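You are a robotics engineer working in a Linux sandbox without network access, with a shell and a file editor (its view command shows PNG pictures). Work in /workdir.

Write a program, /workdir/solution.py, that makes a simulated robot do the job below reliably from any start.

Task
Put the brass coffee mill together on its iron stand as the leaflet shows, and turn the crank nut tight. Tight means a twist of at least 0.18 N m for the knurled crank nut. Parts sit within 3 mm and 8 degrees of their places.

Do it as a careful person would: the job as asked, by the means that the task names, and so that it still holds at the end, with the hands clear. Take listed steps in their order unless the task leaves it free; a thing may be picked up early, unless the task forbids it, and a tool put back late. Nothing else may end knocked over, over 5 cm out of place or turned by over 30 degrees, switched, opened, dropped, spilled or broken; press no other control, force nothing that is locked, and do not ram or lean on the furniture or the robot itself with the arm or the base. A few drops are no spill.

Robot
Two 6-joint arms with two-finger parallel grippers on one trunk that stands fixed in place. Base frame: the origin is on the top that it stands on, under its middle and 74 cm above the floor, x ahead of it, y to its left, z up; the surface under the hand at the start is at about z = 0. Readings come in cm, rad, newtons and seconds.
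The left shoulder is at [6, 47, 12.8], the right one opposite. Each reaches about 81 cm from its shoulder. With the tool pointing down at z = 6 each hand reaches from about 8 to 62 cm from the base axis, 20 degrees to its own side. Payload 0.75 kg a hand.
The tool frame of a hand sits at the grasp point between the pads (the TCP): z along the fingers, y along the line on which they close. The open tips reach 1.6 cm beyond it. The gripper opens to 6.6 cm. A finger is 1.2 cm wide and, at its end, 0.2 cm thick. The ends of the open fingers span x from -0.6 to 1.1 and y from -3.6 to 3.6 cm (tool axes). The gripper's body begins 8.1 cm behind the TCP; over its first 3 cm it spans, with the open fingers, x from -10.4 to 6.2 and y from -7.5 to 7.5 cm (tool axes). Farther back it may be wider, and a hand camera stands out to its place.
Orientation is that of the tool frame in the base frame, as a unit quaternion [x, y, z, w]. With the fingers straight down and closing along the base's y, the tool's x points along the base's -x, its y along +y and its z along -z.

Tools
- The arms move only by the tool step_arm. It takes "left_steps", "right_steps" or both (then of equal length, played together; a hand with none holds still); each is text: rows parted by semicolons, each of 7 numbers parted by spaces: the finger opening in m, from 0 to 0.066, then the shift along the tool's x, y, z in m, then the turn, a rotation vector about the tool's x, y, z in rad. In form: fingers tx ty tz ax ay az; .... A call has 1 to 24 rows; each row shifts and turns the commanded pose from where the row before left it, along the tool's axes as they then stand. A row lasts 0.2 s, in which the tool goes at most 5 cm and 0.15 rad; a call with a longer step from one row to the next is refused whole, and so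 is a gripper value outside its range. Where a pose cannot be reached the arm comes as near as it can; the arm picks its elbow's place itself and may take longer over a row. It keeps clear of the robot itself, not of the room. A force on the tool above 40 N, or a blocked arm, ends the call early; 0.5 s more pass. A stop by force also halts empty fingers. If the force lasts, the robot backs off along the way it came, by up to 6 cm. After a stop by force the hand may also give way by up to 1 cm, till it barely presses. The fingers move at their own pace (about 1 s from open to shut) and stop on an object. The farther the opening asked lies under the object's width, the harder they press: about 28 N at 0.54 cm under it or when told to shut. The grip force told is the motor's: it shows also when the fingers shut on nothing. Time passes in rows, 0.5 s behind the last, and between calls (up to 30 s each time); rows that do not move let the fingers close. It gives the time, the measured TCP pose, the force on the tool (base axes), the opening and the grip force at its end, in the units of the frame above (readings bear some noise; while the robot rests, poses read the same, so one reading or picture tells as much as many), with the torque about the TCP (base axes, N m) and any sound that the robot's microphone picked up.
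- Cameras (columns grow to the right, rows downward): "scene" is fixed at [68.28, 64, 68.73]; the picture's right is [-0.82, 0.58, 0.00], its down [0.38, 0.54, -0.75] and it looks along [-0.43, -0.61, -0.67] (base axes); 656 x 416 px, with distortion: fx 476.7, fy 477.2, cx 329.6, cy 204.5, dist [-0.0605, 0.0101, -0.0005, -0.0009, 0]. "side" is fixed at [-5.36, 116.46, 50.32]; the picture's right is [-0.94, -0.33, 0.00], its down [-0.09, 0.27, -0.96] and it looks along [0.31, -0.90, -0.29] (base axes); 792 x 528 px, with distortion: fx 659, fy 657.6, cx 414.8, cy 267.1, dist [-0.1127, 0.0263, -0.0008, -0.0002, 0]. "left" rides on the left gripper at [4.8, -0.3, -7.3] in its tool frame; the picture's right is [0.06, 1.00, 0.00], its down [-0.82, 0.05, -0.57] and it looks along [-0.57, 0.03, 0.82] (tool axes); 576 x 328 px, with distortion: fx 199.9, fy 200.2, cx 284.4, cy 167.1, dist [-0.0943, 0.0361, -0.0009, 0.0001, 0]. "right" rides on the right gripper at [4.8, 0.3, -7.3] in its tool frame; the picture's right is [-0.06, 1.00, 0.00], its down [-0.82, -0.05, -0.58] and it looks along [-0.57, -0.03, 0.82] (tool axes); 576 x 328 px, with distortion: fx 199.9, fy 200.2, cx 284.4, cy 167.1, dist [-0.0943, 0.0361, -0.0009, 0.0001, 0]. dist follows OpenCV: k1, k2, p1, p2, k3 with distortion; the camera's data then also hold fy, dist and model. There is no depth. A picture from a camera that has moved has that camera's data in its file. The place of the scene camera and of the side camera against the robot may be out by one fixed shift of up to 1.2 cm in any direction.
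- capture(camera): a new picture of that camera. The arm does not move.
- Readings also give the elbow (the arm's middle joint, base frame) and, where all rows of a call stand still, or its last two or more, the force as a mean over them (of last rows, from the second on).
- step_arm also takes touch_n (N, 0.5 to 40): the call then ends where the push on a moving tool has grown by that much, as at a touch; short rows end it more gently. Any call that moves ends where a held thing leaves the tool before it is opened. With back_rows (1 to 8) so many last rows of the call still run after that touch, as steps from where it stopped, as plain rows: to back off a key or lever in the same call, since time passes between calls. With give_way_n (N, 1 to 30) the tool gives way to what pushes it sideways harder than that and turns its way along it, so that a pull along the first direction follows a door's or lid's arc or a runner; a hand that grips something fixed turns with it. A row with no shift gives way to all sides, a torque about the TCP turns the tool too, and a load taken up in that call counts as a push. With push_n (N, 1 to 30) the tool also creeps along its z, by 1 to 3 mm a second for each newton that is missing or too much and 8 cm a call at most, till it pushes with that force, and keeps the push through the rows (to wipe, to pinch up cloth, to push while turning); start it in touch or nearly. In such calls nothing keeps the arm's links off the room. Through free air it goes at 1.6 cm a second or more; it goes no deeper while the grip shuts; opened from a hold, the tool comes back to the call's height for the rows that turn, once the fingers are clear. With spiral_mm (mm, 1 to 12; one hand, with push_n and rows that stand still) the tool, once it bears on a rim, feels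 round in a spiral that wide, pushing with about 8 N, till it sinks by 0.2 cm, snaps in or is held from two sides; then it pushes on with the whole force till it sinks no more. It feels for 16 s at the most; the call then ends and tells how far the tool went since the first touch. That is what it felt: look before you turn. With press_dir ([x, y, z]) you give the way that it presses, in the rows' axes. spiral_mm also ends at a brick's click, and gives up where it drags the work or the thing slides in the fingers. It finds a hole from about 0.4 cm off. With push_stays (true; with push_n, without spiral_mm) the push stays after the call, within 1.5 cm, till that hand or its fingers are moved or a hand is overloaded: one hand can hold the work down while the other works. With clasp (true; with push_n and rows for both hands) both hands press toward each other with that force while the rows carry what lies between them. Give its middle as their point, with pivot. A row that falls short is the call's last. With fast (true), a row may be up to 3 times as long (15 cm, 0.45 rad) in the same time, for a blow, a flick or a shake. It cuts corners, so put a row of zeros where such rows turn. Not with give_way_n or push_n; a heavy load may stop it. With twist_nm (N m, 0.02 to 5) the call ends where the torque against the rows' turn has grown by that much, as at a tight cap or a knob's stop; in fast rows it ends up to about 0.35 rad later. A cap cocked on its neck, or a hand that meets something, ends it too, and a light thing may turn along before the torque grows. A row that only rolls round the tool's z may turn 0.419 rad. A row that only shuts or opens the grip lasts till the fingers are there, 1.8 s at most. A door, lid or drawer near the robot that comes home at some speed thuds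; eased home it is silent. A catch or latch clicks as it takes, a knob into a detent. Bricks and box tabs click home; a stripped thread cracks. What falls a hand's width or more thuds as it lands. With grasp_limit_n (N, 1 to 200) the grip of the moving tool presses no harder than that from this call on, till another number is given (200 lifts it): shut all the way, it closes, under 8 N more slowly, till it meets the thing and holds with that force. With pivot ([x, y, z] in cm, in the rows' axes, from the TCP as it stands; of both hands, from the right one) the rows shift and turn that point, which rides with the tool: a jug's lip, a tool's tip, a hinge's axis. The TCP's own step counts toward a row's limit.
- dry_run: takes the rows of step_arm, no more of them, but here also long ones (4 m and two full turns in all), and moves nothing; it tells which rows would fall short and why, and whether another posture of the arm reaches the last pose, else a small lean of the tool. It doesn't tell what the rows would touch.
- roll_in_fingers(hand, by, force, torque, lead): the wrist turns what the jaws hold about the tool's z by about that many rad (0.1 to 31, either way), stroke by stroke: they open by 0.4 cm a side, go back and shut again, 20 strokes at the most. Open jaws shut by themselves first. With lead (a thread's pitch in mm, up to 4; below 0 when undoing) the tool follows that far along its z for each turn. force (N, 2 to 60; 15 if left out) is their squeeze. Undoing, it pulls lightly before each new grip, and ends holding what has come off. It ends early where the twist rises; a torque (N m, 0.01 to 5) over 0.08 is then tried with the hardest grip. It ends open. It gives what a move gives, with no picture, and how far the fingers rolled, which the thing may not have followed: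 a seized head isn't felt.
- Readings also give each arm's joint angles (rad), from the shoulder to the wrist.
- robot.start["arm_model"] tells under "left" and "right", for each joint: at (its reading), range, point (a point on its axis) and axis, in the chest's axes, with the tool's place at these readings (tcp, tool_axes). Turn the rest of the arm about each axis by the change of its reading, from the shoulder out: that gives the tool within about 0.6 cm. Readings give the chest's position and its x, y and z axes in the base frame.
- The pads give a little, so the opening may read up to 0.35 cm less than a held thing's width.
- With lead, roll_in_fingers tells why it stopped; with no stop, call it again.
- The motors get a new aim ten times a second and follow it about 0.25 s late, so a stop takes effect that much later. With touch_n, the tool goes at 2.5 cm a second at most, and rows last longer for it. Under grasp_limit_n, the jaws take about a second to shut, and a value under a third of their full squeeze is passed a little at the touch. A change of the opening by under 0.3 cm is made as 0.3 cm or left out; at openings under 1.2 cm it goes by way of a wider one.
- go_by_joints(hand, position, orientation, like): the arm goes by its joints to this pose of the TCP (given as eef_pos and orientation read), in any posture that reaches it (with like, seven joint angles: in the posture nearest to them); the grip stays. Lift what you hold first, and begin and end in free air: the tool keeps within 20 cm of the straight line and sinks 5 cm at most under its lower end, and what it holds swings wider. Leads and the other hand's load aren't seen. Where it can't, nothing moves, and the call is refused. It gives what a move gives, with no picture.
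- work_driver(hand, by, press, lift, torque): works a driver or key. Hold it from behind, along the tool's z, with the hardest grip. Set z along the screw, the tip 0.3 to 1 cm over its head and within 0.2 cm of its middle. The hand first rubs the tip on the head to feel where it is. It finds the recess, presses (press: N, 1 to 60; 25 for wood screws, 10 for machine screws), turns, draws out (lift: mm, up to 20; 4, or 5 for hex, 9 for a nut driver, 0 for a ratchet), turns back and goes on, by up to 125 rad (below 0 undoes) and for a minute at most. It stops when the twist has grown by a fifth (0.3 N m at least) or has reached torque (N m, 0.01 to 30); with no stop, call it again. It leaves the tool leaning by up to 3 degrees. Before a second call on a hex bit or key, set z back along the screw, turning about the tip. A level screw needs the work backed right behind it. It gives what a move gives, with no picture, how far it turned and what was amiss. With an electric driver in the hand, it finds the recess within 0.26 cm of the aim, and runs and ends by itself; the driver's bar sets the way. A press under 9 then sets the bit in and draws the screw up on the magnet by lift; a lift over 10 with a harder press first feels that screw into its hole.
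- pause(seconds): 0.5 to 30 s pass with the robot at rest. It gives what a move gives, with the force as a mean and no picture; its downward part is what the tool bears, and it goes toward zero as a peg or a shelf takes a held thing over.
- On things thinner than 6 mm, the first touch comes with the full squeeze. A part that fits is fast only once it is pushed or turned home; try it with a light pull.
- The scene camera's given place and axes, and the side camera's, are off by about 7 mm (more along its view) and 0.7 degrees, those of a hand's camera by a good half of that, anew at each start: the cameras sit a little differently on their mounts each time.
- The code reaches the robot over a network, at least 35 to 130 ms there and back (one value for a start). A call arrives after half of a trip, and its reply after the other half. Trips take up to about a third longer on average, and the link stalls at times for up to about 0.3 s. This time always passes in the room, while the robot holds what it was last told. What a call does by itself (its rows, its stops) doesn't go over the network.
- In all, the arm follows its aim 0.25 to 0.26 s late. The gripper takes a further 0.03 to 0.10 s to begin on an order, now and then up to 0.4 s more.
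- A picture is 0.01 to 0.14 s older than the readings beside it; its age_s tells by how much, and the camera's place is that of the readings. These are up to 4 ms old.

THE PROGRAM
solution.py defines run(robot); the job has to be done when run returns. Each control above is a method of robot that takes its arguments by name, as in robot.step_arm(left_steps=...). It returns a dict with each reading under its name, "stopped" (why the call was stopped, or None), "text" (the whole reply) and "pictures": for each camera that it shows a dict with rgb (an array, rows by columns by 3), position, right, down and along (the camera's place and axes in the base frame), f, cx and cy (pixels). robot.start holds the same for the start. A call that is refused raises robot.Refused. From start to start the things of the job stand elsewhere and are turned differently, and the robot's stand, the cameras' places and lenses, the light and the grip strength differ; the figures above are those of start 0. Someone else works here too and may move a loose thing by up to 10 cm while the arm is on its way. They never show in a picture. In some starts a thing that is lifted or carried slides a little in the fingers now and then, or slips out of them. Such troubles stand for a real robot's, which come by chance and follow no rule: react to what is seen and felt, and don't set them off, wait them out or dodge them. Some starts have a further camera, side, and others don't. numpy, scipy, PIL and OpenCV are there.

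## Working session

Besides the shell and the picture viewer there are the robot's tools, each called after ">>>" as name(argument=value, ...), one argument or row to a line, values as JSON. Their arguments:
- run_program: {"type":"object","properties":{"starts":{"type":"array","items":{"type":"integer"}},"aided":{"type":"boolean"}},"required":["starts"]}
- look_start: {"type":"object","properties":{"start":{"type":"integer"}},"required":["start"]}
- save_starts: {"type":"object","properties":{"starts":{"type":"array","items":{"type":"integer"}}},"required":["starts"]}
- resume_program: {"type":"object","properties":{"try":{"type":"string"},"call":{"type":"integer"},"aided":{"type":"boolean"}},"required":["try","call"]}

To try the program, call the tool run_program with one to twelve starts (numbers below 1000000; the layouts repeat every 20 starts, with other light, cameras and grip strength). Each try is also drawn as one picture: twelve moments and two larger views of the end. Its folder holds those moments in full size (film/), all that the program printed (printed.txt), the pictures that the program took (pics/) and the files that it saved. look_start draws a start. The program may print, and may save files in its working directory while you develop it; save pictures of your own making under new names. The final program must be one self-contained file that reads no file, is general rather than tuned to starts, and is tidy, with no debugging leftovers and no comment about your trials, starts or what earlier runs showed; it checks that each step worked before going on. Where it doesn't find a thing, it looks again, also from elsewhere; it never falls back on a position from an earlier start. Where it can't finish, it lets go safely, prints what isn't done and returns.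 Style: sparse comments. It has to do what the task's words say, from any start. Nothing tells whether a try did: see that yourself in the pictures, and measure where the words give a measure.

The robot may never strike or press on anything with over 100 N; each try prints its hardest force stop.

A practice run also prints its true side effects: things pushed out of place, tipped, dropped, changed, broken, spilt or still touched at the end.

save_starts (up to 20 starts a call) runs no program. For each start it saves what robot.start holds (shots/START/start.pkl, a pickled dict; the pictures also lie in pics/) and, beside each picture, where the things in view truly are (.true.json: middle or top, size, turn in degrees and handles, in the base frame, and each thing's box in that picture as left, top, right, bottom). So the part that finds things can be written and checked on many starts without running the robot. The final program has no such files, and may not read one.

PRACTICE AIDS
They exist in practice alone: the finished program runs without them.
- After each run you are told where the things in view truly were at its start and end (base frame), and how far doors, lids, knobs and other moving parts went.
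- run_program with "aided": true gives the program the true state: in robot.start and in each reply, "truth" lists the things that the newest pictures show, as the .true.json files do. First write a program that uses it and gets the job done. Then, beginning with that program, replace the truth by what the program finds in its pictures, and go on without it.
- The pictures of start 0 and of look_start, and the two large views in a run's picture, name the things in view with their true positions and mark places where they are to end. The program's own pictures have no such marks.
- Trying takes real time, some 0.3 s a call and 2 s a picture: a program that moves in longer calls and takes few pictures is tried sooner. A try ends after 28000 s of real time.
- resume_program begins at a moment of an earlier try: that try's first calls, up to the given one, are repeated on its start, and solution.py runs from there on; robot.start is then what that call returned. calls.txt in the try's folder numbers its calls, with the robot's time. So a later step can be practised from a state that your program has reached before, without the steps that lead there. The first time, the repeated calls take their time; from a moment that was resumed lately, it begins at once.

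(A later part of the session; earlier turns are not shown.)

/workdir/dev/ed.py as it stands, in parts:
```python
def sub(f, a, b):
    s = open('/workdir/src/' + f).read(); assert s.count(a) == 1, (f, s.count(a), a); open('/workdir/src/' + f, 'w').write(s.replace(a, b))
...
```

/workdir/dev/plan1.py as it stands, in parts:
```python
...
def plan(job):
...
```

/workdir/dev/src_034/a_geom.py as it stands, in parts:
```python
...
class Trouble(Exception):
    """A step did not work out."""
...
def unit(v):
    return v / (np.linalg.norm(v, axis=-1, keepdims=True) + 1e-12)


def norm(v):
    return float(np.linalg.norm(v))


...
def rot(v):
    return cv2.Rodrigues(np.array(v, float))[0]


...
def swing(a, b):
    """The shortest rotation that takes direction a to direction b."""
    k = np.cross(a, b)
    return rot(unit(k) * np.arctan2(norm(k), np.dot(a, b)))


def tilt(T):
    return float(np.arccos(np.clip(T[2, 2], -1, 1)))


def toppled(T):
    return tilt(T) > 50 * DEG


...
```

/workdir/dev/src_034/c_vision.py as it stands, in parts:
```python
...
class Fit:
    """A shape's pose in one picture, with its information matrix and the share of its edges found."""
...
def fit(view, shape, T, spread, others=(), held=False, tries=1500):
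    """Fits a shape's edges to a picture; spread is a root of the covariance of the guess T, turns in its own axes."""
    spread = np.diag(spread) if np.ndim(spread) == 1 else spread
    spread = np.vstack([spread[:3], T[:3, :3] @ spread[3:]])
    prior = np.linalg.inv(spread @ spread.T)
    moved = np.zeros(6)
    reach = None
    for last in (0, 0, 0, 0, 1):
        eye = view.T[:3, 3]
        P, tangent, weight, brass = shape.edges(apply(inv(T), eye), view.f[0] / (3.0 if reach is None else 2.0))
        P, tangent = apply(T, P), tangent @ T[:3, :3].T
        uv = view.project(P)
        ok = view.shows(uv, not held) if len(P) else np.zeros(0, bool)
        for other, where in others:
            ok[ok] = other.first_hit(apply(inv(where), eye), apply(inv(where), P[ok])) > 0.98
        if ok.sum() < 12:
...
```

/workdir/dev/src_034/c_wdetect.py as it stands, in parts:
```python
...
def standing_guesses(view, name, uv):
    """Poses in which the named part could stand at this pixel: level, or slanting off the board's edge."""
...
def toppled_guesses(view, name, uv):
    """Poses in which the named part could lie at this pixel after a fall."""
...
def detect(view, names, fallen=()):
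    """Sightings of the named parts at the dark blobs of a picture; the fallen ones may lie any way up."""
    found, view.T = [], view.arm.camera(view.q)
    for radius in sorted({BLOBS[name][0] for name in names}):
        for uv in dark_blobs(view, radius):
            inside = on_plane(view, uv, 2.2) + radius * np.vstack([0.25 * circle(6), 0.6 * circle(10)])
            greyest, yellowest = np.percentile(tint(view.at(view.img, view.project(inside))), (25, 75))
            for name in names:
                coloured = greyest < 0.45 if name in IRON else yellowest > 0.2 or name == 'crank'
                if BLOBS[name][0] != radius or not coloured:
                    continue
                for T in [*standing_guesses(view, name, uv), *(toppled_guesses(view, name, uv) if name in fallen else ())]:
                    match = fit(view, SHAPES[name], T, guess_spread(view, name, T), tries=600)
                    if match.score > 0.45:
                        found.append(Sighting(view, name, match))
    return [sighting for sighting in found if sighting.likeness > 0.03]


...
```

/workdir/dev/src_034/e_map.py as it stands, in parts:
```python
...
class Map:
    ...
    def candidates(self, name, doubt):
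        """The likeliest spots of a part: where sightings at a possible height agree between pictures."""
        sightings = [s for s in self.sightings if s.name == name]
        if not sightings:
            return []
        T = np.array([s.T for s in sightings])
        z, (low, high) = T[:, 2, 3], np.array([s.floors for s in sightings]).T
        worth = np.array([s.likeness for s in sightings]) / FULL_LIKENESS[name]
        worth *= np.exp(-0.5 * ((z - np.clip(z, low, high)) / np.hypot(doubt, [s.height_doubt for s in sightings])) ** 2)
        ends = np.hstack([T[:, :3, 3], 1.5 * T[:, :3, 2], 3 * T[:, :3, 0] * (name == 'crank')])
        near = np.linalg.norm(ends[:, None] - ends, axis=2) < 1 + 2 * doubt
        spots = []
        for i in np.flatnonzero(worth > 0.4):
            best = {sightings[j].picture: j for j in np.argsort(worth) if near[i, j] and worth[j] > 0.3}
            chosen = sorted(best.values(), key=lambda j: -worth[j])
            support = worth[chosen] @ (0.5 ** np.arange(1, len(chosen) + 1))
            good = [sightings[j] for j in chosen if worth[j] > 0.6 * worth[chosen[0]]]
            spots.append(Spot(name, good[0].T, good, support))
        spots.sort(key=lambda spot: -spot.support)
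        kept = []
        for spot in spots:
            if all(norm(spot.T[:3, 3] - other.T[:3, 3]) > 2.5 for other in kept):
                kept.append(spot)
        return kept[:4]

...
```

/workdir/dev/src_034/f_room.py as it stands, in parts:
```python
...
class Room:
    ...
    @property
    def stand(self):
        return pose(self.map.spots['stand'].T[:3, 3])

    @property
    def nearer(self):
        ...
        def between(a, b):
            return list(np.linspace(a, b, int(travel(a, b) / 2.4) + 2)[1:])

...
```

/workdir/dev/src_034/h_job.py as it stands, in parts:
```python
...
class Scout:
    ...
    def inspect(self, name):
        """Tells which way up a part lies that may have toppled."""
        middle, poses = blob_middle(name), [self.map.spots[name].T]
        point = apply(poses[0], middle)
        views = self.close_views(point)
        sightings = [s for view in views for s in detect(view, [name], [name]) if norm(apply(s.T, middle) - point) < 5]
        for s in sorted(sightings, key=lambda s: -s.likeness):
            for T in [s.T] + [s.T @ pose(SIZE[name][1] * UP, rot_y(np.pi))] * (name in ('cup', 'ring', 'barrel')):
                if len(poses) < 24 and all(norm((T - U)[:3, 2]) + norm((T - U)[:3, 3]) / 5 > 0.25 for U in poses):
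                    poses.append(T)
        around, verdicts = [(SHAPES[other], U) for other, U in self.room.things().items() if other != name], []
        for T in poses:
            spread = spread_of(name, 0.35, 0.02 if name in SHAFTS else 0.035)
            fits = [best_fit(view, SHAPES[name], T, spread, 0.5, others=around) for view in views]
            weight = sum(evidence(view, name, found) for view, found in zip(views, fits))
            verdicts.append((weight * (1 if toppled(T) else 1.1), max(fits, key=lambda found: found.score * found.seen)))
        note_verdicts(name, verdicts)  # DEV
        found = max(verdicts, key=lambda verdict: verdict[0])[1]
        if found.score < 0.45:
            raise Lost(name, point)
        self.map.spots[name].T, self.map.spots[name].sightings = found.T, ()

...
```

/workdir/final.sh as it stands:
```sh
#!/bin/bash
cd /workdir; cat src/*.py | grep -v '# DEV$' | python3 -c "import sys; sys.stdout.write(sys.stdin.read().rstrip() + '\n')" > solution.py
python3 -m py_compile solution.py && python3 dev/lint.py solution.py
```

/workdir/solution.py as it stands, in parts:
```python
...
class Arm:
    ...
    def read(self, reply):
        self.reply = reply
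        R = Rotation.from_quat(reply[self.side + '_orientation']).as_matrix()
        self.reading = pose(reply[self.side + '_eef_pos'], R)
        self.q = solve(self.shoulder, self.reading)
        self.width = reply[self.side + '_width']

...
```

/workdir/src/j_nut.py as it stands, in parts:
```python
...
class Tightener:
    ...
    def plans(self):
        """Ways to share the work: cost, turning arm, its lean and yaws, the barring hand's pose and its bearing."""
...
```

```bash
cd /workdir && sed -n 1530,2075p solution.py
```

```text
    'spindle': Step(5.6, [('housing', 6.6, 0.2)], 5.5, (32, 40, 50, 56), 1.0),
    'ring': Step(7.0, [('spindle', TIP, 0.5), ('housing', 8.0, 0.2)], 2.0, (32, 40), 4.4),
    'barrel': Step(8.0, [('spindle', TIP, 0.6), ('ring', 9.4, 0.2)], 5.3, (25, 15, 35, 45), 5.1),
    'bearing': Step(14.4, [('spindle', TIP, 0.2), ('barrel', 15.0, 0.15)], 2.15, (20, 10, 30, 40), 1.8),
    'cover': Step(15.4, [('spindle', TIP, 0.35), ('bearing', 17.2, 0.2)], 0.0, (15, 5, 25, 35), 5.1),
    'crank': Step(17.6, [('spindle', TIP, 0.15), ('spindle', 18.45, 0.25)], 0.0, (15, 5, 25, 35), 2.1),
    'nut': Step(19.0, [('crank', TIP, 0.15)], 0.85, (10, 0, 20, 30), 2.6),
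}
# Where the fingertips press on a part that sits tight: the jaws' opening and the height over its foot.
RIMS = {'cup': (4.5, 4.8), 'housing': (4.5, 2.6), 'ring': (3.6, 2.4), 'barrel': (4.5, 7.0), 'bearing': (4.2, 1.0),
        'cover': (2.6, 1.6)}
OUT_OF_REACH = 30


def grip_pose(name, yaw, lean):
    """The tool's pose in a part's frame, with the fingertips clear of what the part stands on."""
    height = max(STEPS[name].grip_height, 0.12 + 0.5 * np.cos(lean) + 0.55 * np.sin(lean))
    return pose(height * UP, attitude(yaw, lean)) @ pose(-PAD)


def handle_pose(name, yaw, lean):
    """The tool's pose in the frame of a toppled part, for standing it up again."""
    return pose(FALLEN[name].handle, attitude(yaw, lean)) @ pose(-PAD)


def needs_righting(name, T):
    return toppled(T) and name != 'spindle'


class Builder:
    """Takes the parts one by one and puts them on the tower."""

    def __init__(self, scout):
        self.scout, self.room, self.map, self.stack = scout, scout.room, scout.map, scout.room.stack
        self.square, self.righting = None, False

    def holding(self, arm, name, hold, foot, turn=0.0):
        """The tool's pose that holds a part upright at this point, the crank in line with the spindle's square."""
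        yaw = self.square + turn if name == 'crank' == arm.part else arm.azimuth(foot) - facing(hold[:3, :3].T)
        if name == 'spindle' and hold[2, 2] > -np.cos(45 * DEG):
            yaw += np.sign(arm.shoulder[1]) * 35 * DEG  # a hand that leans this far needs its wrist bent sideways
        return pose(foot, rot_z(yaw)) @ inv(hold)

    def postures(self, arm, name, hold):
        """The arm's joint angles as it takes a part down to its seat."""
        heights = np.linspace(STEPS[name].hover, STEPS[name].seat, 3)
        return [arm.joints(self.holding(arm, name, hold, apply(self.room.stand, h * UP))) for h in heights]

    def placing_cost(self, arm, name, hold):
        return min(OUT_OF_REACH, max(strain(q) for q in self.postures(arm, name, hold)))

    def grip_cost(self, arm, name, G, opening):
        q = arm.joints(G)
        cost = (strain(q) + strain(arm.joints(backed(G, 6)))) / 2 if G[2, 2] < -0.35 else np.inf
        if cost < np.inf:
            cost += 3 * max(0, 6.5 - self.room.distance(np.linspace(*arm.true_chain(q)[1][2:4], 8)).min())
            skin = gripper(opening).skin
            P = np.vstack([apply(backed(G, d), skin) for d in (0, 3, 6)])
            room = self.room.distance(P, [name]).min()
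            above = self.room.distance(np.vstack([apply(raised(G, d), skin) for d in (4, 9)]), [name]).min()
            cost += 1.5 * max(0, 2.2 - room) ** 2 + 40 * max(0, 0.4 - room) + 2 * max(0, 1.5 - above)
            cost += 30 * max(0, 0.05 - self.room.above_floor(P).min())
        return cost

    def choose_grip(self, name, T):
        """The cost, the arm, the grip and the part's width in it that are best for a part that lies at T."""
        options, leans, righting = [], STEPS[name].leans, needs_righting(name, T)
        grip_at, width = (handle_pose, FALLEN[name].width) if righting else (grip_pose, STEPS[name].width)
        if name == 'crank':
            yaws = np.array([0, np.pi]) + np.pi / 2 * righting
        else:
            yaws = np.arctan2(T[2, 1], T[2, 0]) + np.arange(0, 360, 15) * DEG
        for arm, lean in itertools.product(self.room.arms, range(-145, 146, 5) if righting else leans):
            if righting:
                later = max(0, abs(lean - 4) - 40) / 15 + max(0, abs(lean - 4) - 52) / 5
            else:
                later = self.placing_cost(arm, name, inv(grip_at(name, 0, lean * DEG))) + abs(lean - leans[0]) / 15
            for grip in [grip_at(name, yaw, lean * DEG) for yaw in yaws]:
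                options.append((self.grip_cost(arm, name, T @ grip, opening_for(width)) + later, arm, grip, width))
        return min(options, key=lambda option: option[0])

    def aim_crank(self, arm):
        """Of the four ways that the crank fits, takes one that suits this arm and leaves room for the later steps."""
        options, turner = [], self.room.nearer
        barred = turner.azimuth(self.room.stand[:3, 3]) - np.sign(turner.shoulder[1]) * 80 * DEG
        for self.square in self.square + np.arange(4) * np.pi / 2:
            self.stack['crank'] = pose(STEPS['crank'].seat * UP, rot_z(self.square))
            nut = self.choose_grip('nut', self.map.spots['nut'].T)[0] if 'nut' in self.map.spots else 0
            in_the_way = 10 * max(0, 1.1 - abs(wrap(self.square - barred)))
            options.append((self.placing_cost(arm, 'crank', arm.hold) + min(nut, 20) + in_the_way, self.square))
            del self.stack['crank']
        self.square = min(options)[1]

    def take(self, name):
        """Picks a part up; returns the arm that holds it."""
        self.scout.search([name])
        if name not in self.map.spots:
            raise Trouble('the %s is nowhere to be seen' % name)
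        if name in self.scout.fallen:
            self.scout.inspect(name)
        spot = self.map.spots[name]
        spot.T = self.room.surfaced(spot.T, spot.T[:3, 3] + UP)
        self.righting = needs_righting(name, spot.T)
        cost, arm, grip, width = self.choose_grip(name, spot.T)
        if cost == np.inf:
            raise Trouble('the %s is out of reach' % name)
        if self.righting:
            self.room.park(arm.other)
        else:
            busy = [arm.joints(backed(spot.T @ grip, d)) for d in (0, 6)] + self.postures(arm, name, inv(grip))
            self.scout.watch(arm.other, STEPS[name].watch_height, busy)
        arm.opening = opening_for(width)
        self.room.go(arm, backed(spot.T @ grip, 6))
        for shift, back in ((0.4, 2.0), (0.2, 0.0)):
            lean = shift / max(4, SIZE[name][1]) if spot.floor is None else 0.015
            spot.T = self.scout.sight(arm, name, spot.T, shift, lean)
            arm.settle(backed(spot.T @ grip, back), PAD, 0.08 + back / 10, 0.12 + back / 5)
        arm.jaws(0)
        if abs(arm.width + 0.15 - width) > 0.45:
            arm.let_go(opening_for(width))
            raise Lost(name, spot.T[:3, 3])
        if name == 'spindle' and self.room.holder is None and not toppled(spot.T):
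            self.room.holder = spot.T
        self.map.vacate(name)
        arm.part, arm.hold, arm.grip_width = name, inv(arm.tool) @ spot.T, arm.width
        arm.follow([arm.nearest(raised(arm.tool, dz)) for dz in (0.8, 1.6, 2.6, 4.0)])
        view = arm.look()
        found = best_fit(view, SHAPES[name], arm.tool @ arm.hold, spread_of(name, 0.2, 0.05), held=True)
        if found.score > 0.4:
            arm.hold = inv(arm.tool) @ found.T
        if name == 'crank' and not self.righting:
            self.aim_crank(arm)
        return arm

    def resting_place(self, arm, tilts):
        """A free place on the board for the held part, and how it is to be turned and tilted there."""
        name, room, options = arm.part, self.room, []
        places = apply(room.board, [(x, y, BOARD_TOP) for x in range(-9, 10, 3) for y in range(-24, 25, 4)])
        reach = 5.0 if name in SHAFTS else SIZE[name][0]
        costs = 2 * np.maximum(0, 5 + reach - room.distance(places)) + 0.1 * np.hypot(places[:, 0] - 27, places[:, 1])
        sideways = unit(np.cross(arm.hold[2, :3], UP)) if name != 'crank' else (np.sign(arm.hold[2, 1]), 0, 0)
        middle = (3.6, 0, 1) if name == 'crank' else SIZE[name][1] / 2 * UP
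        for angle, yaw in itertools.product(tilts, range(0, 360, 20)):
            T = pose(R=rot_z(yaw * DEG) @ rot(-np.array(sideways) * angle * DEG)) @ pose(-np.array(middle))
            T = raised(T, -SHAPES[name].lowest(T))
            for k in np.argsort(costs)[:12]:
                U = pose(places[k]) @ T
                cost = self.grip_cost(arm, name, U @ inv(arm.hold), opening_for(arm.grip_width + 0.15))
                options.append((cost + costs[k] + angle / 8, U))
        cost, T = min(options, key=lambda option: option[0])
        if cost == np.inf:
            raise Trouble('there is no place for the %s' % name)
        return T

    def set_down(self, arm):
        """Puts the held part where both hands can get at it: on its foot if the grip allows, else on its side."""
        name = arm.part
        self.room.park(arm.other)
        T = self.resting_place(arm, [*range(0, FALLEN[name].steady + 1, 5), min(95, FALLEN[name].angles[0])])
        self.room.go(arm, raised(T, 4) @ inv(arm.hold))
        arm.settle(raised(T, 1.4) @ inv(arm.hold), PAD, 0.3, 0.2)
        arm.lower(PAD, 2.4)
        self.map.spots[name] = Spot(name, arm.tool @ arm.hold)
        self.scout.fallen.add(name)
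        arm.let_go(opening_for(arm.grip_width + 0.15))

    def align(self, gauge, mate, height, allowance, attempt):
        """Brings the held part over its mate, just above this height; returns the point to aim its foot at."""
        arm = gauge.arm
        aside = level(2.4 * attempt) * 0.03 * attempt * (attempt > 1)
        turn = (0, 0, 6, -6, 0, 12, -12)[attempt] * DEG
        for tries in range(8):
            part, target = gauge(arm.tool @ arm.hold, mate, height)
            miss = part[:3, 3] - target - aside
            over = np.clip(miss[2], 0.55, min(0.6 + norm(miss[:2]), 2.0))
            goal = self.holding(arm, arm.part, arm.hold, target + aside + over * UP, turn)
            skew = norm(rotvec(goal[:3, :3] @ arm.tool[:3, :3].T))
            close = norm(miss[:2]) < allowance + 0.02 * tries and 0.22 < miss[2] < 0.7 + 3 * allowance
            if close and skew < (2.5 + 0.5 * tries) * DEG:
                return target + aside
            if strain(arm.joints(goal)) == np.inf:
                break
            arm.settle(goal, arm.hold[:3, 3], 0.06 + 0.1 * norm(miss[:2]), 0.2 + 0.1 * norm(miss[:2]))
        raise Trouble('the %s cannot be lined up' % gauge.name)

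    def thread(self, gauge, gate, end, last):
        """Takes the held part through a gate and down to the height end."""
        arm, (mate, height, allowance) = gauge.arm, gate
        for attempt in range(7):
            mouth = self.align(gauge, mate, height, allowance, attempt)
            foot = height + (arm.tool @ arm.hold)[2, 3] - mouth[2]
            for again in range(3):
                foot -= arm.lower(arm.hold[:3, 3], foot - end, mouth)
                if foot < end + 0.25 and not last:
                    return
                part, mouth = gauge(arm.tool @ arm.hold, mate, height)
                miss = part[:3, 3] - mouth
                foot = height + miss[2]
                # A part that is well in sinks the rest of the way once the fingers are off it, or is pressed home.
                if (foot < end + 0.3 or again and last) and miss[2] < -0.05 and norm(miss[:2]) < 0.25:
                    return
                if last and attempt > 1 and gauge.name in RIMS and miss[2] < 0.15 and norm(miss[:2]) < 0.12:
                    return
                if miss[2] > -0.25:
                    break
                arm.settle(self.holding(arm, arm.part, arm.hold, mouth + miss[2] * UP), arm.hold[:3, 3], 0.05, 0.3)
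        raise Trouble('the %s does not go on' % gauge.name)

    def put_on(self, arm):
        name, step = arm.part, STEPS[arm.part]
        hover = apply(self.room.stand, step.hover * UP)
        if norm((arm.tool @ arm.hold)[:2, 3] - hover[:2]) > 2:
            self.room.go(arm, self.holding(arm, name, arm.hold, hover - 4 * level(arm.azimuth(hover))))
        self.scout.watch(arm.other, step.watch_height, self.postures(arm, name, arm.hold))
        gauge = Gauge(self.room, arm, name)
        ends = [min(low[1] + 0.6, high[1] - 0.5) for high, low in zip(step.gates, step.gates[1:])] + [step.seat]
        try:
            for gate, end in zip(step.gates, ends):
                if end == step.seat or (arm.tool @ arm.hold)[2, 3] - self.room.stand[2, 3] > gate[1] - 0.4:
                    self.thread(gauge, gate, end, end == step.seat)
            part = arm.tool @ arm.hold
        except Lost as lost:
            if lost.name != name:
                raise
            part = pose(apply(gauge.towers[arm], step.seat * UP), (arm.tool @ arm.hold)[:3, :3])
        arm.let_go(step.opening)
        self.check_seat(gauge, part)

    def press_home(self, arm, name, part, force):
        opening, height = RIMS[name]
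        top = apply(part, height * UP)
        T = arm.over(top, STEPS[name].leans[0] if name == 'ring' else 15) @ pose(-FINGERTIP)
        arm.jaws(opening)
        arm.follow(arm.line(raised(T, 2)))
        arm.settle(raised(T, 0.9), FINGERTIP, 0.05, 0.2)
        arm.lower(FINGERTIP, 1.2)
        arm.push(force)
        arm.let_go(STEPS[name].opening)

    def check_seat(self, gauge, part):
        name, step = gauge.name, STEPS[gauge.name]
        for force in (22, 30, None):
            part, seat = gauge(part, step.gates[-1][0], step.seat)
            miss = part[:3, 3] - seat
            if gauge.score < 0.42 or miss[2] < (NUT_DOWN - step.seat if name == 'nut' else 0) - 0.45:
                raise Lost(name, seat, True)
            if not (force and name in RIMS and miss[2] > 0.25 and norm(miss[:2]) < 0.35 and tilt(part) < 9 * DEG):
                break
            self.press_home(gauge.arm, name, part, force)
            part = raised(part, -miss[2] / 2)
        if norm(miss[:2]) > 0.35 or miss[2] > 0.4 or tilt(part) > (14 if name in ('crank', 'nut') else 6) * DEG:
            self.map.spots[name] = Spot(name, part)
            raise Trouble('the %s is not on its seat' % name)
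        self.stack[name] = pose([*(inv(gauge.tower) @ part)[:2, 3], step.seat], part[:3, :3])

    def is_on(self, name):
        """Whether a part that was lost sight of at the tower sits in its place after all."""
        room, step = self.room, STEPS[name]
        if name in self.map.spots or norm((self.scout.lost.get(name, np.zeros(3)) - room.stand[:3, 3])[:2]) > 3:
            return False
        self.scout.surround(step.watch_height)
        try:
            self.check_seat(Gauge(room, room.nearer, name), room.stand @ pose(step.seat * UP, rot_z(self.square or 0)))
        except Lost as lost:
            if lost.name != name:
                raise
        return name in self.stack

    def add(self, name):
        self.scout.search(['stand'])
        if 'stand' not in self.map.spots:
            raise Trouble('the stand is nowhere to be seen')
        if name == 'crank' and self.square is None:
            self.square = self.scout.find_square()
        arm = next((arm for arm in self.room.arms if arm.part == name), None)
        if arm or not self.is_on(name):
            arm = arm or self.take(name)
            if self.righting or self.placing_cost(arm, name, arm.hold) == OUT_OF_REACH:
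                self.set_down(arm)
            else:
                self.put_on(arm)


# ---------------------------------------------------------------- tightening the nut

TWIST = 0.45  # N m; friction under the nut takes a share, and at least 0.18 has to be left
FLATS = np.pi / 4  # the pads hold the knurl best across its flats, which come round this often
NUT_OPENING = 4.0


class Tightener:
    """One hand turns the nut, stroke by stroke, while the other bars the crank's way so that the spindle stays."""

    def __init__(self, scout):
        self.scout, self.room = scout, scout.room
        self.nut = (self.room.stand @ self.room.stack['nut'])[:3, 3]
        self.idle, self.widths, self.tight = [], [2.33], False
        cost, self.arm, self.lean, self.yaws, self.post, self.way = min(self.plans(), key=lambda plan: plan[0])

    def on_nut(self, yaw):
        """The tool's pose with the pads on the knurl and the fingertips just above the crank's hub."""
        return self.arm.over(self.nut + 0.55 * UP, self.lean, yaw / DEG) @ pose(-PAD)

    def sweep(self):
        """The hand's lean and the yaws that it can pass, clockwise, on the side away from the other hand."""
        sweeps, side = [], np.sign(self.arm.shoulder[1])
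        for self.lean in (0, 4, 8, 12, 16, 20, 25):
            yaws = [0.0]
            for step, count in ((0.14 * side, 15), (-0.14 * side, 3)):
                for yaw in step * np.arange(1, count + 1):
                    q = self.arm.joints(self.on_nut(yaw))
                    if strain(q) == np.inf or q[2] < 0.58:
                        break
                    yaws.append(yaw)
            sweeps.append((min(np.ptp(yaws), 2.0) - self.lean / 25, self.lean, np.sort(yaws)[::-1]))
        return max(sweeps, key=lambda sweep: sweep[0])[1:]

    def plans(self):
        """Ways to share the work: cost, turning arm, its lean and yaws, the barring hand's pose and its bearing."""
        room, axis = self.room, apply(self.room.stand, 19.4 * UP)
        for self.arm in room.arms:
            arm, post = self.arm, self.arm.other
            self.lean, yaws = self.sweep()
            hand, bar = copy.copy(arm), copy.copy(post)
            hand.opening, bar.opening = NUT_OPENING, 0.0
            swept = np.vstack([hand.skin(arm.joints(self.on_nut(yaw))) for yaw in yaws])
            for turn, lean in itertools.product((90, 75, 105, 60, 45), (48, 55, 40)):
                way = arm.azimuth(axis) - np.sign(arm.shoulder[1]) * turn * DEG
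                point = axis + 7.3 * level(way)
                T = post.over(point, lean, wrap(way + np.pi - post.azimuth(point)) / 2 / DEG) @ pose((-PAD[0], 0, 0))
                free = min(room.distance(bar.skin(post.joints(backed(T, d)))).min() for d in (0, 2, 4))
                gaps = room.from_arm(bar, post.joints(T), swept).reshape(len(yaws), -1).min(1)
                cost = strain(post.joints(T)) + abs(turn - 90) / 30 + abs(lean - 48) / 10 + 10 * max(0, 1.5 - free)
                for cut in range(min(5, len(yaws) - 1)):
                    keep = slice(0, len(yaws) - cut) if arm.side == 'left' else slice(cut, None)
                    span = np.ptp(yaws[keep])
                    yield (cost + 3 * max(0, 1.6 - gaps[keep].min()) + 6 / span + 10 * max(0, 1.3 - span)
                           + self.lean / 6, arm, self.lean, yaws[keep], T, way)

    def roll(self, yaws, **options):
        """Turns the hand from the first of these yaws through the others, about its pads; returns how far it got."""
        arm, start = self.arm, facing(self.arm.tool)
        steps = [arm.joints(self.on_nut(yaw) @ pose((PAD[0], 0, 0))) for yaw in yaws]
        path, pads = [arm.q + q - steps[0] for q in steps[1:]], apply(arm.tool, PAD)
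        arm.follow([q + arm.wrist_step(q, PAD, pads - apply(arm.true_chain(q)[0], PAD)) for q in path], **options)
        asked = yaws[-1] - yaws[0]
        return yaws[0] + asked / 2 + wrap(facing(arm.tool) - start - asked / 2)

    def swing_back(self, yaw, start):
        self.arm.jaws(NUT_OPENING)
        self.roll(np.linspace(yaw, start, 2 + int(abs(start - yaw) / 0.4)), fast=True)
        if start > yaw + 0.3:
            self.idle.append(-self.arm.twist)

    def approach(self, yaw):
        """Brings the open fingers down round the nut, which is found by way of the whole mill."""
        arm, high = self.arm, (self.nut[2] - self.room.stand[2, 3]) * UP
        arm.follow(arm.line(backed(self.on_nut(yaw), 3), 3))
        view, mill = arm.look(), tower_shape({**self.room.stack, 'nut': pose(high)})
        tower = best_fit(view, mill, pose(self.nut - high), spread_of('stand', 0.5, 0.015, 0.3))
        found = best_fit(view, SHAPES['nut'], pose(apply(tower.T, high)), spread_of('nut', 0.2, 0.02, 0.15))
        if found.score < 0.42:
            raise Lost('nut', self.nut)
        self.nut = found.T[:3, 3]
        arm.settle(raised(self.on_nut(yaw), 0.2), PAD, 0.15, 0.2)

    def grip(self, yaw, depth):
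        """Looks at the nut between the open fingers, centres them on it and shuts them."""
        arm, view = self.arm, self.arm.look()
        found = best_fit(view, SHAPES['nut'], pose(self.nut), spread_of('nut', 0.2, 0.02, 0.15), held=True)
        if found.score > 0.4:
            self.nut = np.r_[apply(found.T, 0.7 * UP)[:2], (found.T[2, 3] + self.nut[2]) / 2]
        else:
            self.approach(yaw)
        arm.settle(self.on_nut(yaw), PAD, 0.07, depth, 3 * DEG)
        arm.jaws(0)
        if not 2.0 < arm.width < 2.8:
            raise Trouble('the fingers have missed the nut')
        self.widths.append(arm.width)

    @property
    def on_flats(self):
        return abs(self.arm.width - np.percentile(self.widths, 10)) < 0.065

    @property
    def twist(self):
        """The twist on the nut: what the wrist reads, less what it read while it turned freely."""
        return self.arm.twist - (np.median([0.1, 0.1] + self.idle[:20]))

    def spin(self):
        """A whole stroke, for a nut that runs freely; returns the same as press."""
        yaw = self.roll(self.yaws, twist_nm=0.14)
        if self.arm.reply['stopped']:
            return yaw, yaw, 0.14, False
        self.idle.append(self.arm.twist)
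        if self.arm.width > 2:
            self.widths.append(self.arm.width)
        return yaw, yaw, self.twist, False

    def press(self, yaw):
        """Turns on in small steps until the twist is reached or the jaws are forced apart.

        Returns the yaw at the end, that of the knurl's flats, the greatest twist, and whether it met a limit."""
        twists, flats, end, firm = [0.0], yaw, max(yaw - FLATS - 0.1, self.yaws[-1]), self.on_flats
        while twists[-1] < TWIST and yaw > end + 0.03 and self.on_flats == firm and self.arm.width > 2:
            step = min(np.interp(twists[-1], (0.05, 0.25), (0.13, 0.05)), max(0.04, yaw - end))
            yaw = min(self.roll([yaw, yaw - step]), yaw - 0.2 * step)
            twists.append(self.twist)
            flats = yaw if max(twists) < 0.07 else flats
        limit = twists[-1] >= TWIST or firm and not self.on_flats
        yaw = self.roll([yaw, yaw + 0.02 + 0.45 * max(twists[-1], 0)])
        return yaw, flats if limit else yaw, max(twists), limit

    def screw_down(self):
        arm, room, yaws, post = self.arm, self.room, self.yaws, self.arm.other
        room.park(post)
        arm.opening, post.opening = NUT_OPENING, 0.0
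        room.go(arm, backed(self.on_nut(yaws[len(yaws) // 2]), 3))
        room.go(post, backed(self.post, 4), False)
        post.settle(self.post, PAD, 0.2, 0.2)
        self.approach(yaws[0])
        # The last strokes are made with the jaws closing along the push that the barred crank puts on the nut.
        top = np.clip(wrap(self.way + np.pi - arm.azimuth(self.nut)) + FLATS, yaws[-1] + 1.4, yaws[0])
        firm, start, turned, proof, regrips = False, yaws[0], 0.0, 0.0, 0
        while proof < 1:
            if turned > 26 * np.pi:
                raise Trouble('the nut does not get tight')
            if norm(apply(post.tool, PAD) - apply(self.post, PAD)) > 1:
                post.settle(self.post, PAD, 0.3, 0.3)
            self.grip(start, 0.12 if firm else 0.25)
            if firm and not self.on_flats and regrips < 3:
                yaw, flats, regrips = start, start + FLATS / 3, regrips + 1
            else:
                yaw, flats, twist, limit = self.press(start) if firm else self.spin()
                turned, regrips = turned + max(start - yaw, 0.8), 0
                proof = max(0, proof + (np.interp(twist, (0.15, 0.25, 0.36), (0, 0.2, 0.34)) if limit else -0.1))
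                firm = twist > 0.11 or limit or proof > 0
            start = top - (top - flats) % FLATS if firm else yaws[0]
            if proof < 1:
                self.swing_back(yaw, start)
        self.tight = True
        room.stack.update(crank=pose(STEPS['crank'].seat * UP, rot_z(self.way + 0.25)), nut=pose(NUT_DOWN * UP))
        arm.let_go(NUT_OPENING + 0.6)
        post.let_go(0)

    def straighten(self):
        """Checks the whole mill, and draws its top back over the stand where the work has pushed it aside."""
        arm, room, yaw = self.arm, self.room, self.yaws[np.abs(self.yaws).argmin()]
        for tries in range(4):
            self.scout.surround(11)
            offsets = stack_offsets(room, [eye.look() for eye in room.arms])
            aside = (offsets['cover'] + offsets['nut']) / 2 * (1, 1, 0)
            if norm(aside) < 0.12 + 0.02 * tries or tries == 3:
                break
            arm.opening = NUT_OPENING
            room.go(arm, backed(self.on_nut(yaw), 3))
            self.approach(yaw)
            self.grip(yaw, 0.2)
            arm.settle(pose(-aside) @ arm.tool, PAD, 0.03, 0.2, 3 * DEG)
            arm.let_go(NUT_OPENING)
        return [name for name, offset in offsets.items() if norm(offset[:2]) > 0.4 or abs(offset[2]) > 0.5]


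# ---------------------------------------------------------------- the job

class Job:
    def __init__(self, robot):
        self.robot = robot
        self.room = Room([Arm(robot, 'left'), Arm(robot, 'right')])
        self.scout = Scout(self.room)
        self.builder = Builder(self.scout)
        self.tightener, self.askew = None, None

    @property
    def missing(self):
        return [name for name in STEPS if name not in self.room.stack]

    @property
    def undone(self):
        steps = ['put on the ' + name for name in self.missing]
        if not (self.tightener and self.tightener.tight):
            return steps + ['tighten the nut']
        return ['check the mill'] if self.askew is None else ['seat the ' + name for name in self.askew]

    def advance(self):
        if self.missing:
            self.tightener = None
            self.builder.add(self.missing[0])
            return
        self.tightener = self.tightener or Tightener(self.scout)
        if not self.tightener.tight:
            self.tightener.screw_down()
        else:
            self.askew = self.tightener.straighten()

    def recover(self, trouble):
        """Frees the empty hands, and marks a part that has gone from its place as one to look for."""
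        for arm in self.room.arms:
            if not arm.part:
                arm.back_off()
        if isinstance(trouble, Lost) and not (self.tightener and self.tightener.tight):
            if trouble.name != 'stand':
                self.room.stack.pop(trouble.name, None)
            self.room.map.vacate(trouble.name)
            self.scout.lost[trouble.name] = trouble.place
            if trouble.fell:
                self.scout.fallen.add(trouble.name)

    def run(self):
        self.scout.survey()
        attempts, trouble = collections.Counter(), None
        while self.askew is None:
            attempts[self.undone[0]] += 1
            if attempts[self.undone[0]] > 10:
                raise trouble or Trouble('the grip that is needed cannot be had')
            try:
                if trouble:
                    self.recover(trouble)
                self.advance()
                trouble = None
            except Trouble as error:
                trouble = error
                print('Setback:', trouble)

    def withdraw(self):
        """Sets down what is still held and takes both hands clear."""
        for arm in sorted(self.room.arms, key=lambda arm: not arm.part):
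            try:
                if arm.part:
                    self.builder.set_down(arm)
                else:
                    arm.back_off()
                self.room.park(arm)
            except (Trouble, self.robot.Refused) as trouble:
                print('The %s hand could not go back: %s' % (arm.side, trouble))


def run(robot):
    job = Job(robot)
    try:
        job.run()
    except (Trouble, robot.Refused) as trouble:
        print('Giving up:', trouble)
    job.withdraw()
    print('Not done: ' + ', '.join(job.undone) if job.undone else 'The mill is put together and its nut is tight.')
```

```bash
cd /workdir && grep -n "# DEV" src/*.py | cut -c1-200; grep -n "swing(" src/*.py dev/devlib.py
```

```text
src/c_vision.py:124:    result.uv, result.w = uv + normal * (J @ d)[:, None], w / weight  # DEV
src/d_arm.py:236:        before = self.tool  # DEV
src/d_arm.py:239:            note('push', (self.tool - before)[:3, 3], self.reply[self.side + '_contact_force'])  # DEV
src/g_gauge.py:62:        overlay(view, [tower, under, own])  # DEV
src/g_gauge.py:108:        note_gauge(self, part, mate, target, height, scores, trust)  # DEV
src/g_gauge.py:124:        fits = []  # DEV
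src/g_gauge.py:131:            fits.append(found)  # DEV
src/g_gauge.py:138:        overlay(view, fits)  # DEV
src/h_job.py:32:        note_map(self)  # DEV
src/h_job.py:70:            note_map(self, doubtful)  # DEV
src/h_job.py:127:        note_verdicts(name, verdicts)  # DEV
src/h_job.py:139:        overlay(view, [found])  # DEV
src/h_job.py:140:        note('sight', name, found.T[:3, 3] - T[:3, 3], 'tilt %.0f score %.2f like %.2f' % (tilt(found.T) / DEG, found.score, likeness(view, name, found)))  # DEV
src/h_job.py:183:            overlay(view, [found])  # DEV
src/h_job.py:188:        note('square %.0f' % (yaws[scores.argmax()] / DEG), (scores * 100 / 27).astype(int), tstr('spindle'))  # DEV
src/i_build.py:128:        note('grip', name, arm.side, 'lean %.0f/%.0f' % (np.arccos(-grip[2, 2]) / DEG, np.arccos(-(spot.T @ grip)[2, 2]) / DEG), 'cost %.1f' % cost, arm.joints(spot.T @ grip))  # DE
src/i_build.py:142:        note_grasp(arm, name, spot.T @ grip)  # DEV
src/i_build.py:154:        overlay(view, [found])  # DEV
src/i_build.py:155:        note('held', name, arm.width, (inv(arm.tool) @ found.T - arm.hold)[:3, 3], 'tilt %.0f score %.2f' % (tilt(found.T) / DEG, found.score), tstr(name))  # DEV
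src/i_build.py:178:        note('set down', name, 'tilt %.0f lean %.0f cost %.1f' % (tilt(T) / DEG, np.arccos(-(T @ inv(arm.hold))[2, 2]) / DEG, cost), apply(T, middle), arm.joints(T @ inv(arm.hold)))
src/i_build.py:194:        note('released', tstr(name))  # DEV
src/i_build.py:223:                note('lowered to %.2f of %.2f' % (foot, end))  # DEV
src/j_nut.py:16:        note('post', self.arm.side, self.lean, '%.1f %.1f' % (self.yaws[0], self.yaws[-1]), 'turn %.0f' % (wrap(self.way - self.arm.azimuth(self.nut)) / DEG), 'cost %.1f' % cost)  # DE
src/j_nut.py:80:        overlay(view, [tower, found])  # DEV
src/j_nut.py:81:        note('approach', found.T[:3, 3] - self.nut, '%.2f %.2f' % (tower.score, found.score))  # DEV
src/j_nut.py:91:        overlay(view, [found])  # DEV
src/j_nut.py:98:        note('nut', found.T[:3, 3], '%.2f' % found.score, apply(arm.tool, PAD) - self.nut - 0.55 * UP, arm.width, nut_truth())  # DEV
src/j_nut.py:127:        log = []  # DEV
src/j_nut.py:133:            log.append('%.0f:%.2f%s' % (yaw / DEG, twists[-1], '' if self.on_flats else '/%.2f' % self.arm.width))  # DEV
src/j_nut.py:134:        note('press', ' '.join(log), self.arm.width, apply(self.arm.tool, PAD) - self.nut)  # DEV
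src/j_nut.py:154:                note('post off', apply(post.tool, PAD) - apply(self.post, PAD))  # DEV
src/j_nut.py:164:                note('stroke %.0f total %.0f twist %.2f friction %.2f proof %.2f' % ((start - yaw) / DEG, turned / DEG, twist, arm.twist - self.twist, proof), arm.width, 'LIMIT' if li
src/j_nut.py:179:            note('offsets', {name: (10 * d).round(1).tolist() for name, d in offsets.items()}, true_offsets())  # DEV
src/k_run.py:56:                checkpoint(self, self.undone[0].split()[-1 if self.missing else 0])  # DEV
src/k_run.py:62:                note('setback')  # DEV
src/k_run.py:63:        checkpoint(self, 'end')  # DEV
src/a_geom.py:87:def swing(a, b):
dev/devlib.py:31:    R = swing(UP, axis) @ rot_z(t['yaw'] * DEG)
```

```bash
cd /workdir && sed -n 118,128p src/c_vision.py; sed -n 230,244p src/d_arm.py; sed -n 8,18p src/j_nut.py; grep -n "result\.\|\.uv\|\.w\b" dev/devlib.py; sed -n 20,40p dev/devlib.py
```

```text
            d = np.linalg.solve(info + prior, J.T @ (w * (p * place).sum(1) / total) - prior @ moved)
        moved += d
        T = nudged(T, d)
        if reach == 2 and np.abs(J @ d).max() < 0.7:
            break
    result = Fit(T, info, w.sum() / weight.sum(), weight.sum())
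    result.uv, result.w = uv + normal * (J @ d)[:, None], w / weight  # DEV
    return result


def find_fingers(views, width):
            self.ease(lag)
        return gone

    def push(self, force):
        """Presses straight down for a moment and comes up again."""
        clear = self.tool[2, 3] + 0.5
        before = self.tool  # DEV
        self.play([self.aim] * 10, push_n=force, press_dir=(self.reading[:3, :3].T @ -UP).tolist())
        for rise in (force / 7 + 1, 2, 2, 0):
            note('push', (self.tool - before)[:3, 3], self.reply[self.side + '_contact_force'])  # DEV
            self.resync()
            if rise and self.tool[2, 3] < clear:
                self.play([self.nearest(raised(self.tool, rise * share)) for share in (0.33, 0.67, 1)])

    @property
class Tightener:
    """One hand turns the nut, stroke by stroke, while the other bars the crank's way so that the spindle stays."""

    def __init__(self, scout):
        self.scout, self.room = scout, scout.room
        self.nut = (self.room.stand @ self.room.stack['nut'])[:3, 3]
        self.idle, self.widths, self.tight = [], [2.33], False
        cost, self.arm, self.lean, self.yaws, self.post, self.way = min(self.plans(), key=lambda plan: plan[0])
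        note('post', self.arm.side, self.lean, '%.1f %.1f' % (self.yaws[0], self.yaws[-1]), 'turn %.0f' % (wrap(self.way - self.arm.azimuth(self.nut)) / DEG), 'cost %.1f' % cost)  # DEV

    def on_nut(self, yaw):
            if snd: note('  TEXT', snd)
            if s.n > MAX_CALLS + 100: raise Enough()
            if name == 'capture':
                s.pics += 1; LOG.append(dict(call=s.n, cam=kw['camera'], truth={k: dict(v) for k, v in TRUTH.items()}, fits=[]))
            return r
        return call
def note(*a): print('[%d]' % SPY[0].n if SPY else '', *a)
def tstr(n):
    t = TRUTH.get(n); return '| true %s t%s y%.0f' % (t['centre'], t['tilt'], t['yaw']) if t else ''
def tpose(n, truth=None, axis=UP):
    t = (truth or TRUTH)[n]; c = np.array(t['centre'], float) - axis * SIZE[n][1] / 2
    R = swing(UP, axis) @ rot_z(t['yaw'] * DEG)
    if n == 'crank': c -= R[:, 0] * 3.6
    return pose(c, R)
def overlay(view, fits):
    if LOG: LOG[-1].update(T=view.T.copy(), hidden=np.packbits(view.hidden > 0.5), fits=[dict(T=f.T, score=f.score, uv=getattr(f, 'uv', np.zeros((0, 2))).astype(np.float32), w=getattr(f, 'w', np.zeros(0)).astype(np.float16)) for f in fits])
def note_map(job, names=None):
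    out = []
    for n in names or SHAPES:
        sp = job.map.spots.get(n)
        out.append('%s %s' % (n, 'MISSING' if sp is None else '%.2f%s%s' % (sp.support, ' t%.0f' % (tilt(sp.T) / DEG) if tilt(sp.T) > 0.1 else '', ' e%.1f' % norm(sp.T[:3, 3] - tpose(n, axis=sp.T[:3, 2])[:3, 3]) if n in TRUTH else ' %s' % sp.T[:3, 3].round(0))))
```

```bash
cd /workdir && cat > /tmp/e1.py <<'EOF'
exec(open('dev/ed.py').read())
sub('c_vision.py', '''    result = Fit(T, info, w.sum() / weight.sum(), weight.sum())
    result.uv, result.w = uv + normal * (J @ d)[:, None], w / weight  # DEV
    return result
''', '''    return dev_fit(Fit(T, info, w.sum() / weight.sum(), weight.sum()), uv + normal * (J @ d)[:, None], w / weight)  # DEV
    return Fit(T, info, w.sum() / weight.sum(), weight.sum())
''')
sub('c_vision.py', 'for last in (0, 0, 0, 0, 1):', 'for _ in range(5):')
between('a_geom.py', 'def swing(a, b):', 'def tilt(T):', '')
sub('c_wdetect.py', '''                for T in [*standing_guesses(view, name, uv), *(toppled_guesses(view, name, uv) if name in fallen else ())]:
''', '''                lying = toppled_guesses(view, name, uv) if name in fallen else ()
                for T in [*standing_guesses(view, name, uv), *lying]:
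''')
sub('e_map.py', '''        worth *= np.exp(-0.5 * ((z - np.clip(z, low, high)) / np.hypot(doubt, [s.height_doubt for s in sightings])) ** 2)
''', '''        tolerance = np.hypot(doubt, [s.height_doubt for s in sightings])
        worth *= np.exp(-0.5 * ((z - np.clip(z, low, high)) / tolerance) ** 2)
''')
sub('h_job.py', '''            verdicts.append((weight * (1 if toppled(T) else 1.1), max(fits, key=lambda found: found.score * found.seen)))
''', '''            clearest = max(fits, key=lambda found: found.score * found.seen)
            verdicts.append((weight * (1 if toppled(T) else 1.1), clearest))
''')
sub('j_nut.py', '''        cost, self.arm, self.lean, self.yaws, self.post, self.way = min(self.plans(), key=lambda plan: plan[0])
''', '''        best = min(self.plans(), key=lambda plan: plan[0], default=[np.inf])
        if best[0] == np.inf:
            raise Trouble('the nut is out of reach')
        self.arm, self.lean, self.yaws, self.post, self.way = best[1:]
''')
sub('j_nut.py', "'cost %.1f' % cost)  # DEV", "'cost %.1f' % best[0])  # DEV")
sub('f_room.py', '''    def stand(self):
''', '''    def stand(self):
        if 'stand' not in self.map.spots:
            raise Trouble('the stand is nowhere to be seen')
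''')
sub('i_build.py', '''        if 'stand' not in self.map.spots:
            raise Trouble('the stand is nowhere to be seen')
''', '')
s = open('dev/devlib.py').read()
s = s.replace('def tpose(', '''def swing(a, b):
    k = np.cross(a, b)
    return rot(unit(k) * np.arctan2(norm(k), np.dot(a, b)))
def dev_fit(result, uv, w):
    result.uv, result.w = uv, w
    return result
def tpose(''', 1)
open('dev/devlib.py', 'w').write(s)
EOF
python3 /tmp/e1.py && ./final.sh; grep -n "room.stand\|\.stand\b" solution.py | wc -l; grep -n "def add" -A 16 solution.py; grep -n "def is_on" -A 14 solution.py
```

```text
undefined []
2074 lines
18
1796:    def add(self, name):
1797-        self.scout.search(['stand'])
1798-        if name == 'crank' and self.square is None:
1799-            self.square = self.scout.find_square()
1800-        arm = next((arm for arm in self.room.arms if arm.part == name), None)
1801-        if arm or not self.is_on(name):
1802-            arm = arm or self.take(name)
1803-            if self.righting or self.placing_cost(arm, name, arm.hold) == OUT_OF_REACH:
1804-                self.set_down(arm)
1805-            else:
1806-                self.put_on(arm)
1807-
1808-
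1809-# ---------------------------------------------------------------- tightening the nut
1810-
1811-TWIST = 0.45  # N m; friction under the nut takes a share, and at least 0.18 has to be left
1812-FLATS = np.pi / 4  # the pads hold the knurl best across its flats, which come round this often
1783:    def is_on(self, name):
1784-        """Whether a part that was lost sight of at the tower sits in its place after all."""
1785-        room, step = self.room, STEPS[name]
1786-        if name in self.map.spots or norm((self.scout.lost.get(name, np.zeros(3)) - room.stand[:3, 3])[:2]) > 3:
1787-            return False
1788-        self.scout.surround(step.watch_height)
1789-        try:
1790-            self.check_seat(Gauge(room, room.nearer, name), room.stand @ pose(step.seat * UP, rot_z(self.square or 0)))
1791-        except Lost as lost:
1792-            if lost.name != name:
1793-                raise
1794-        return name in self.stack
1795-
1796-    def add(self, name):
1797-        self.scout.search(['stand'])
```

```bash
cd /workdir && grep -h "\] post \(left\|right\)" runs/03[0-4]_*/printed.txt | awk '{print $NF}' | sort -n | uniq -c | tail -8; cp solution.py dev/final_035.py; mkdir -p dev/src_035; cp src/*.py dev/src_035/
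```

```text
      1 4.4
      2 5.2
      1 5.4
      3 5.8
      1 5.9
      1 6.2
      1 7.3
      3 8.0
```

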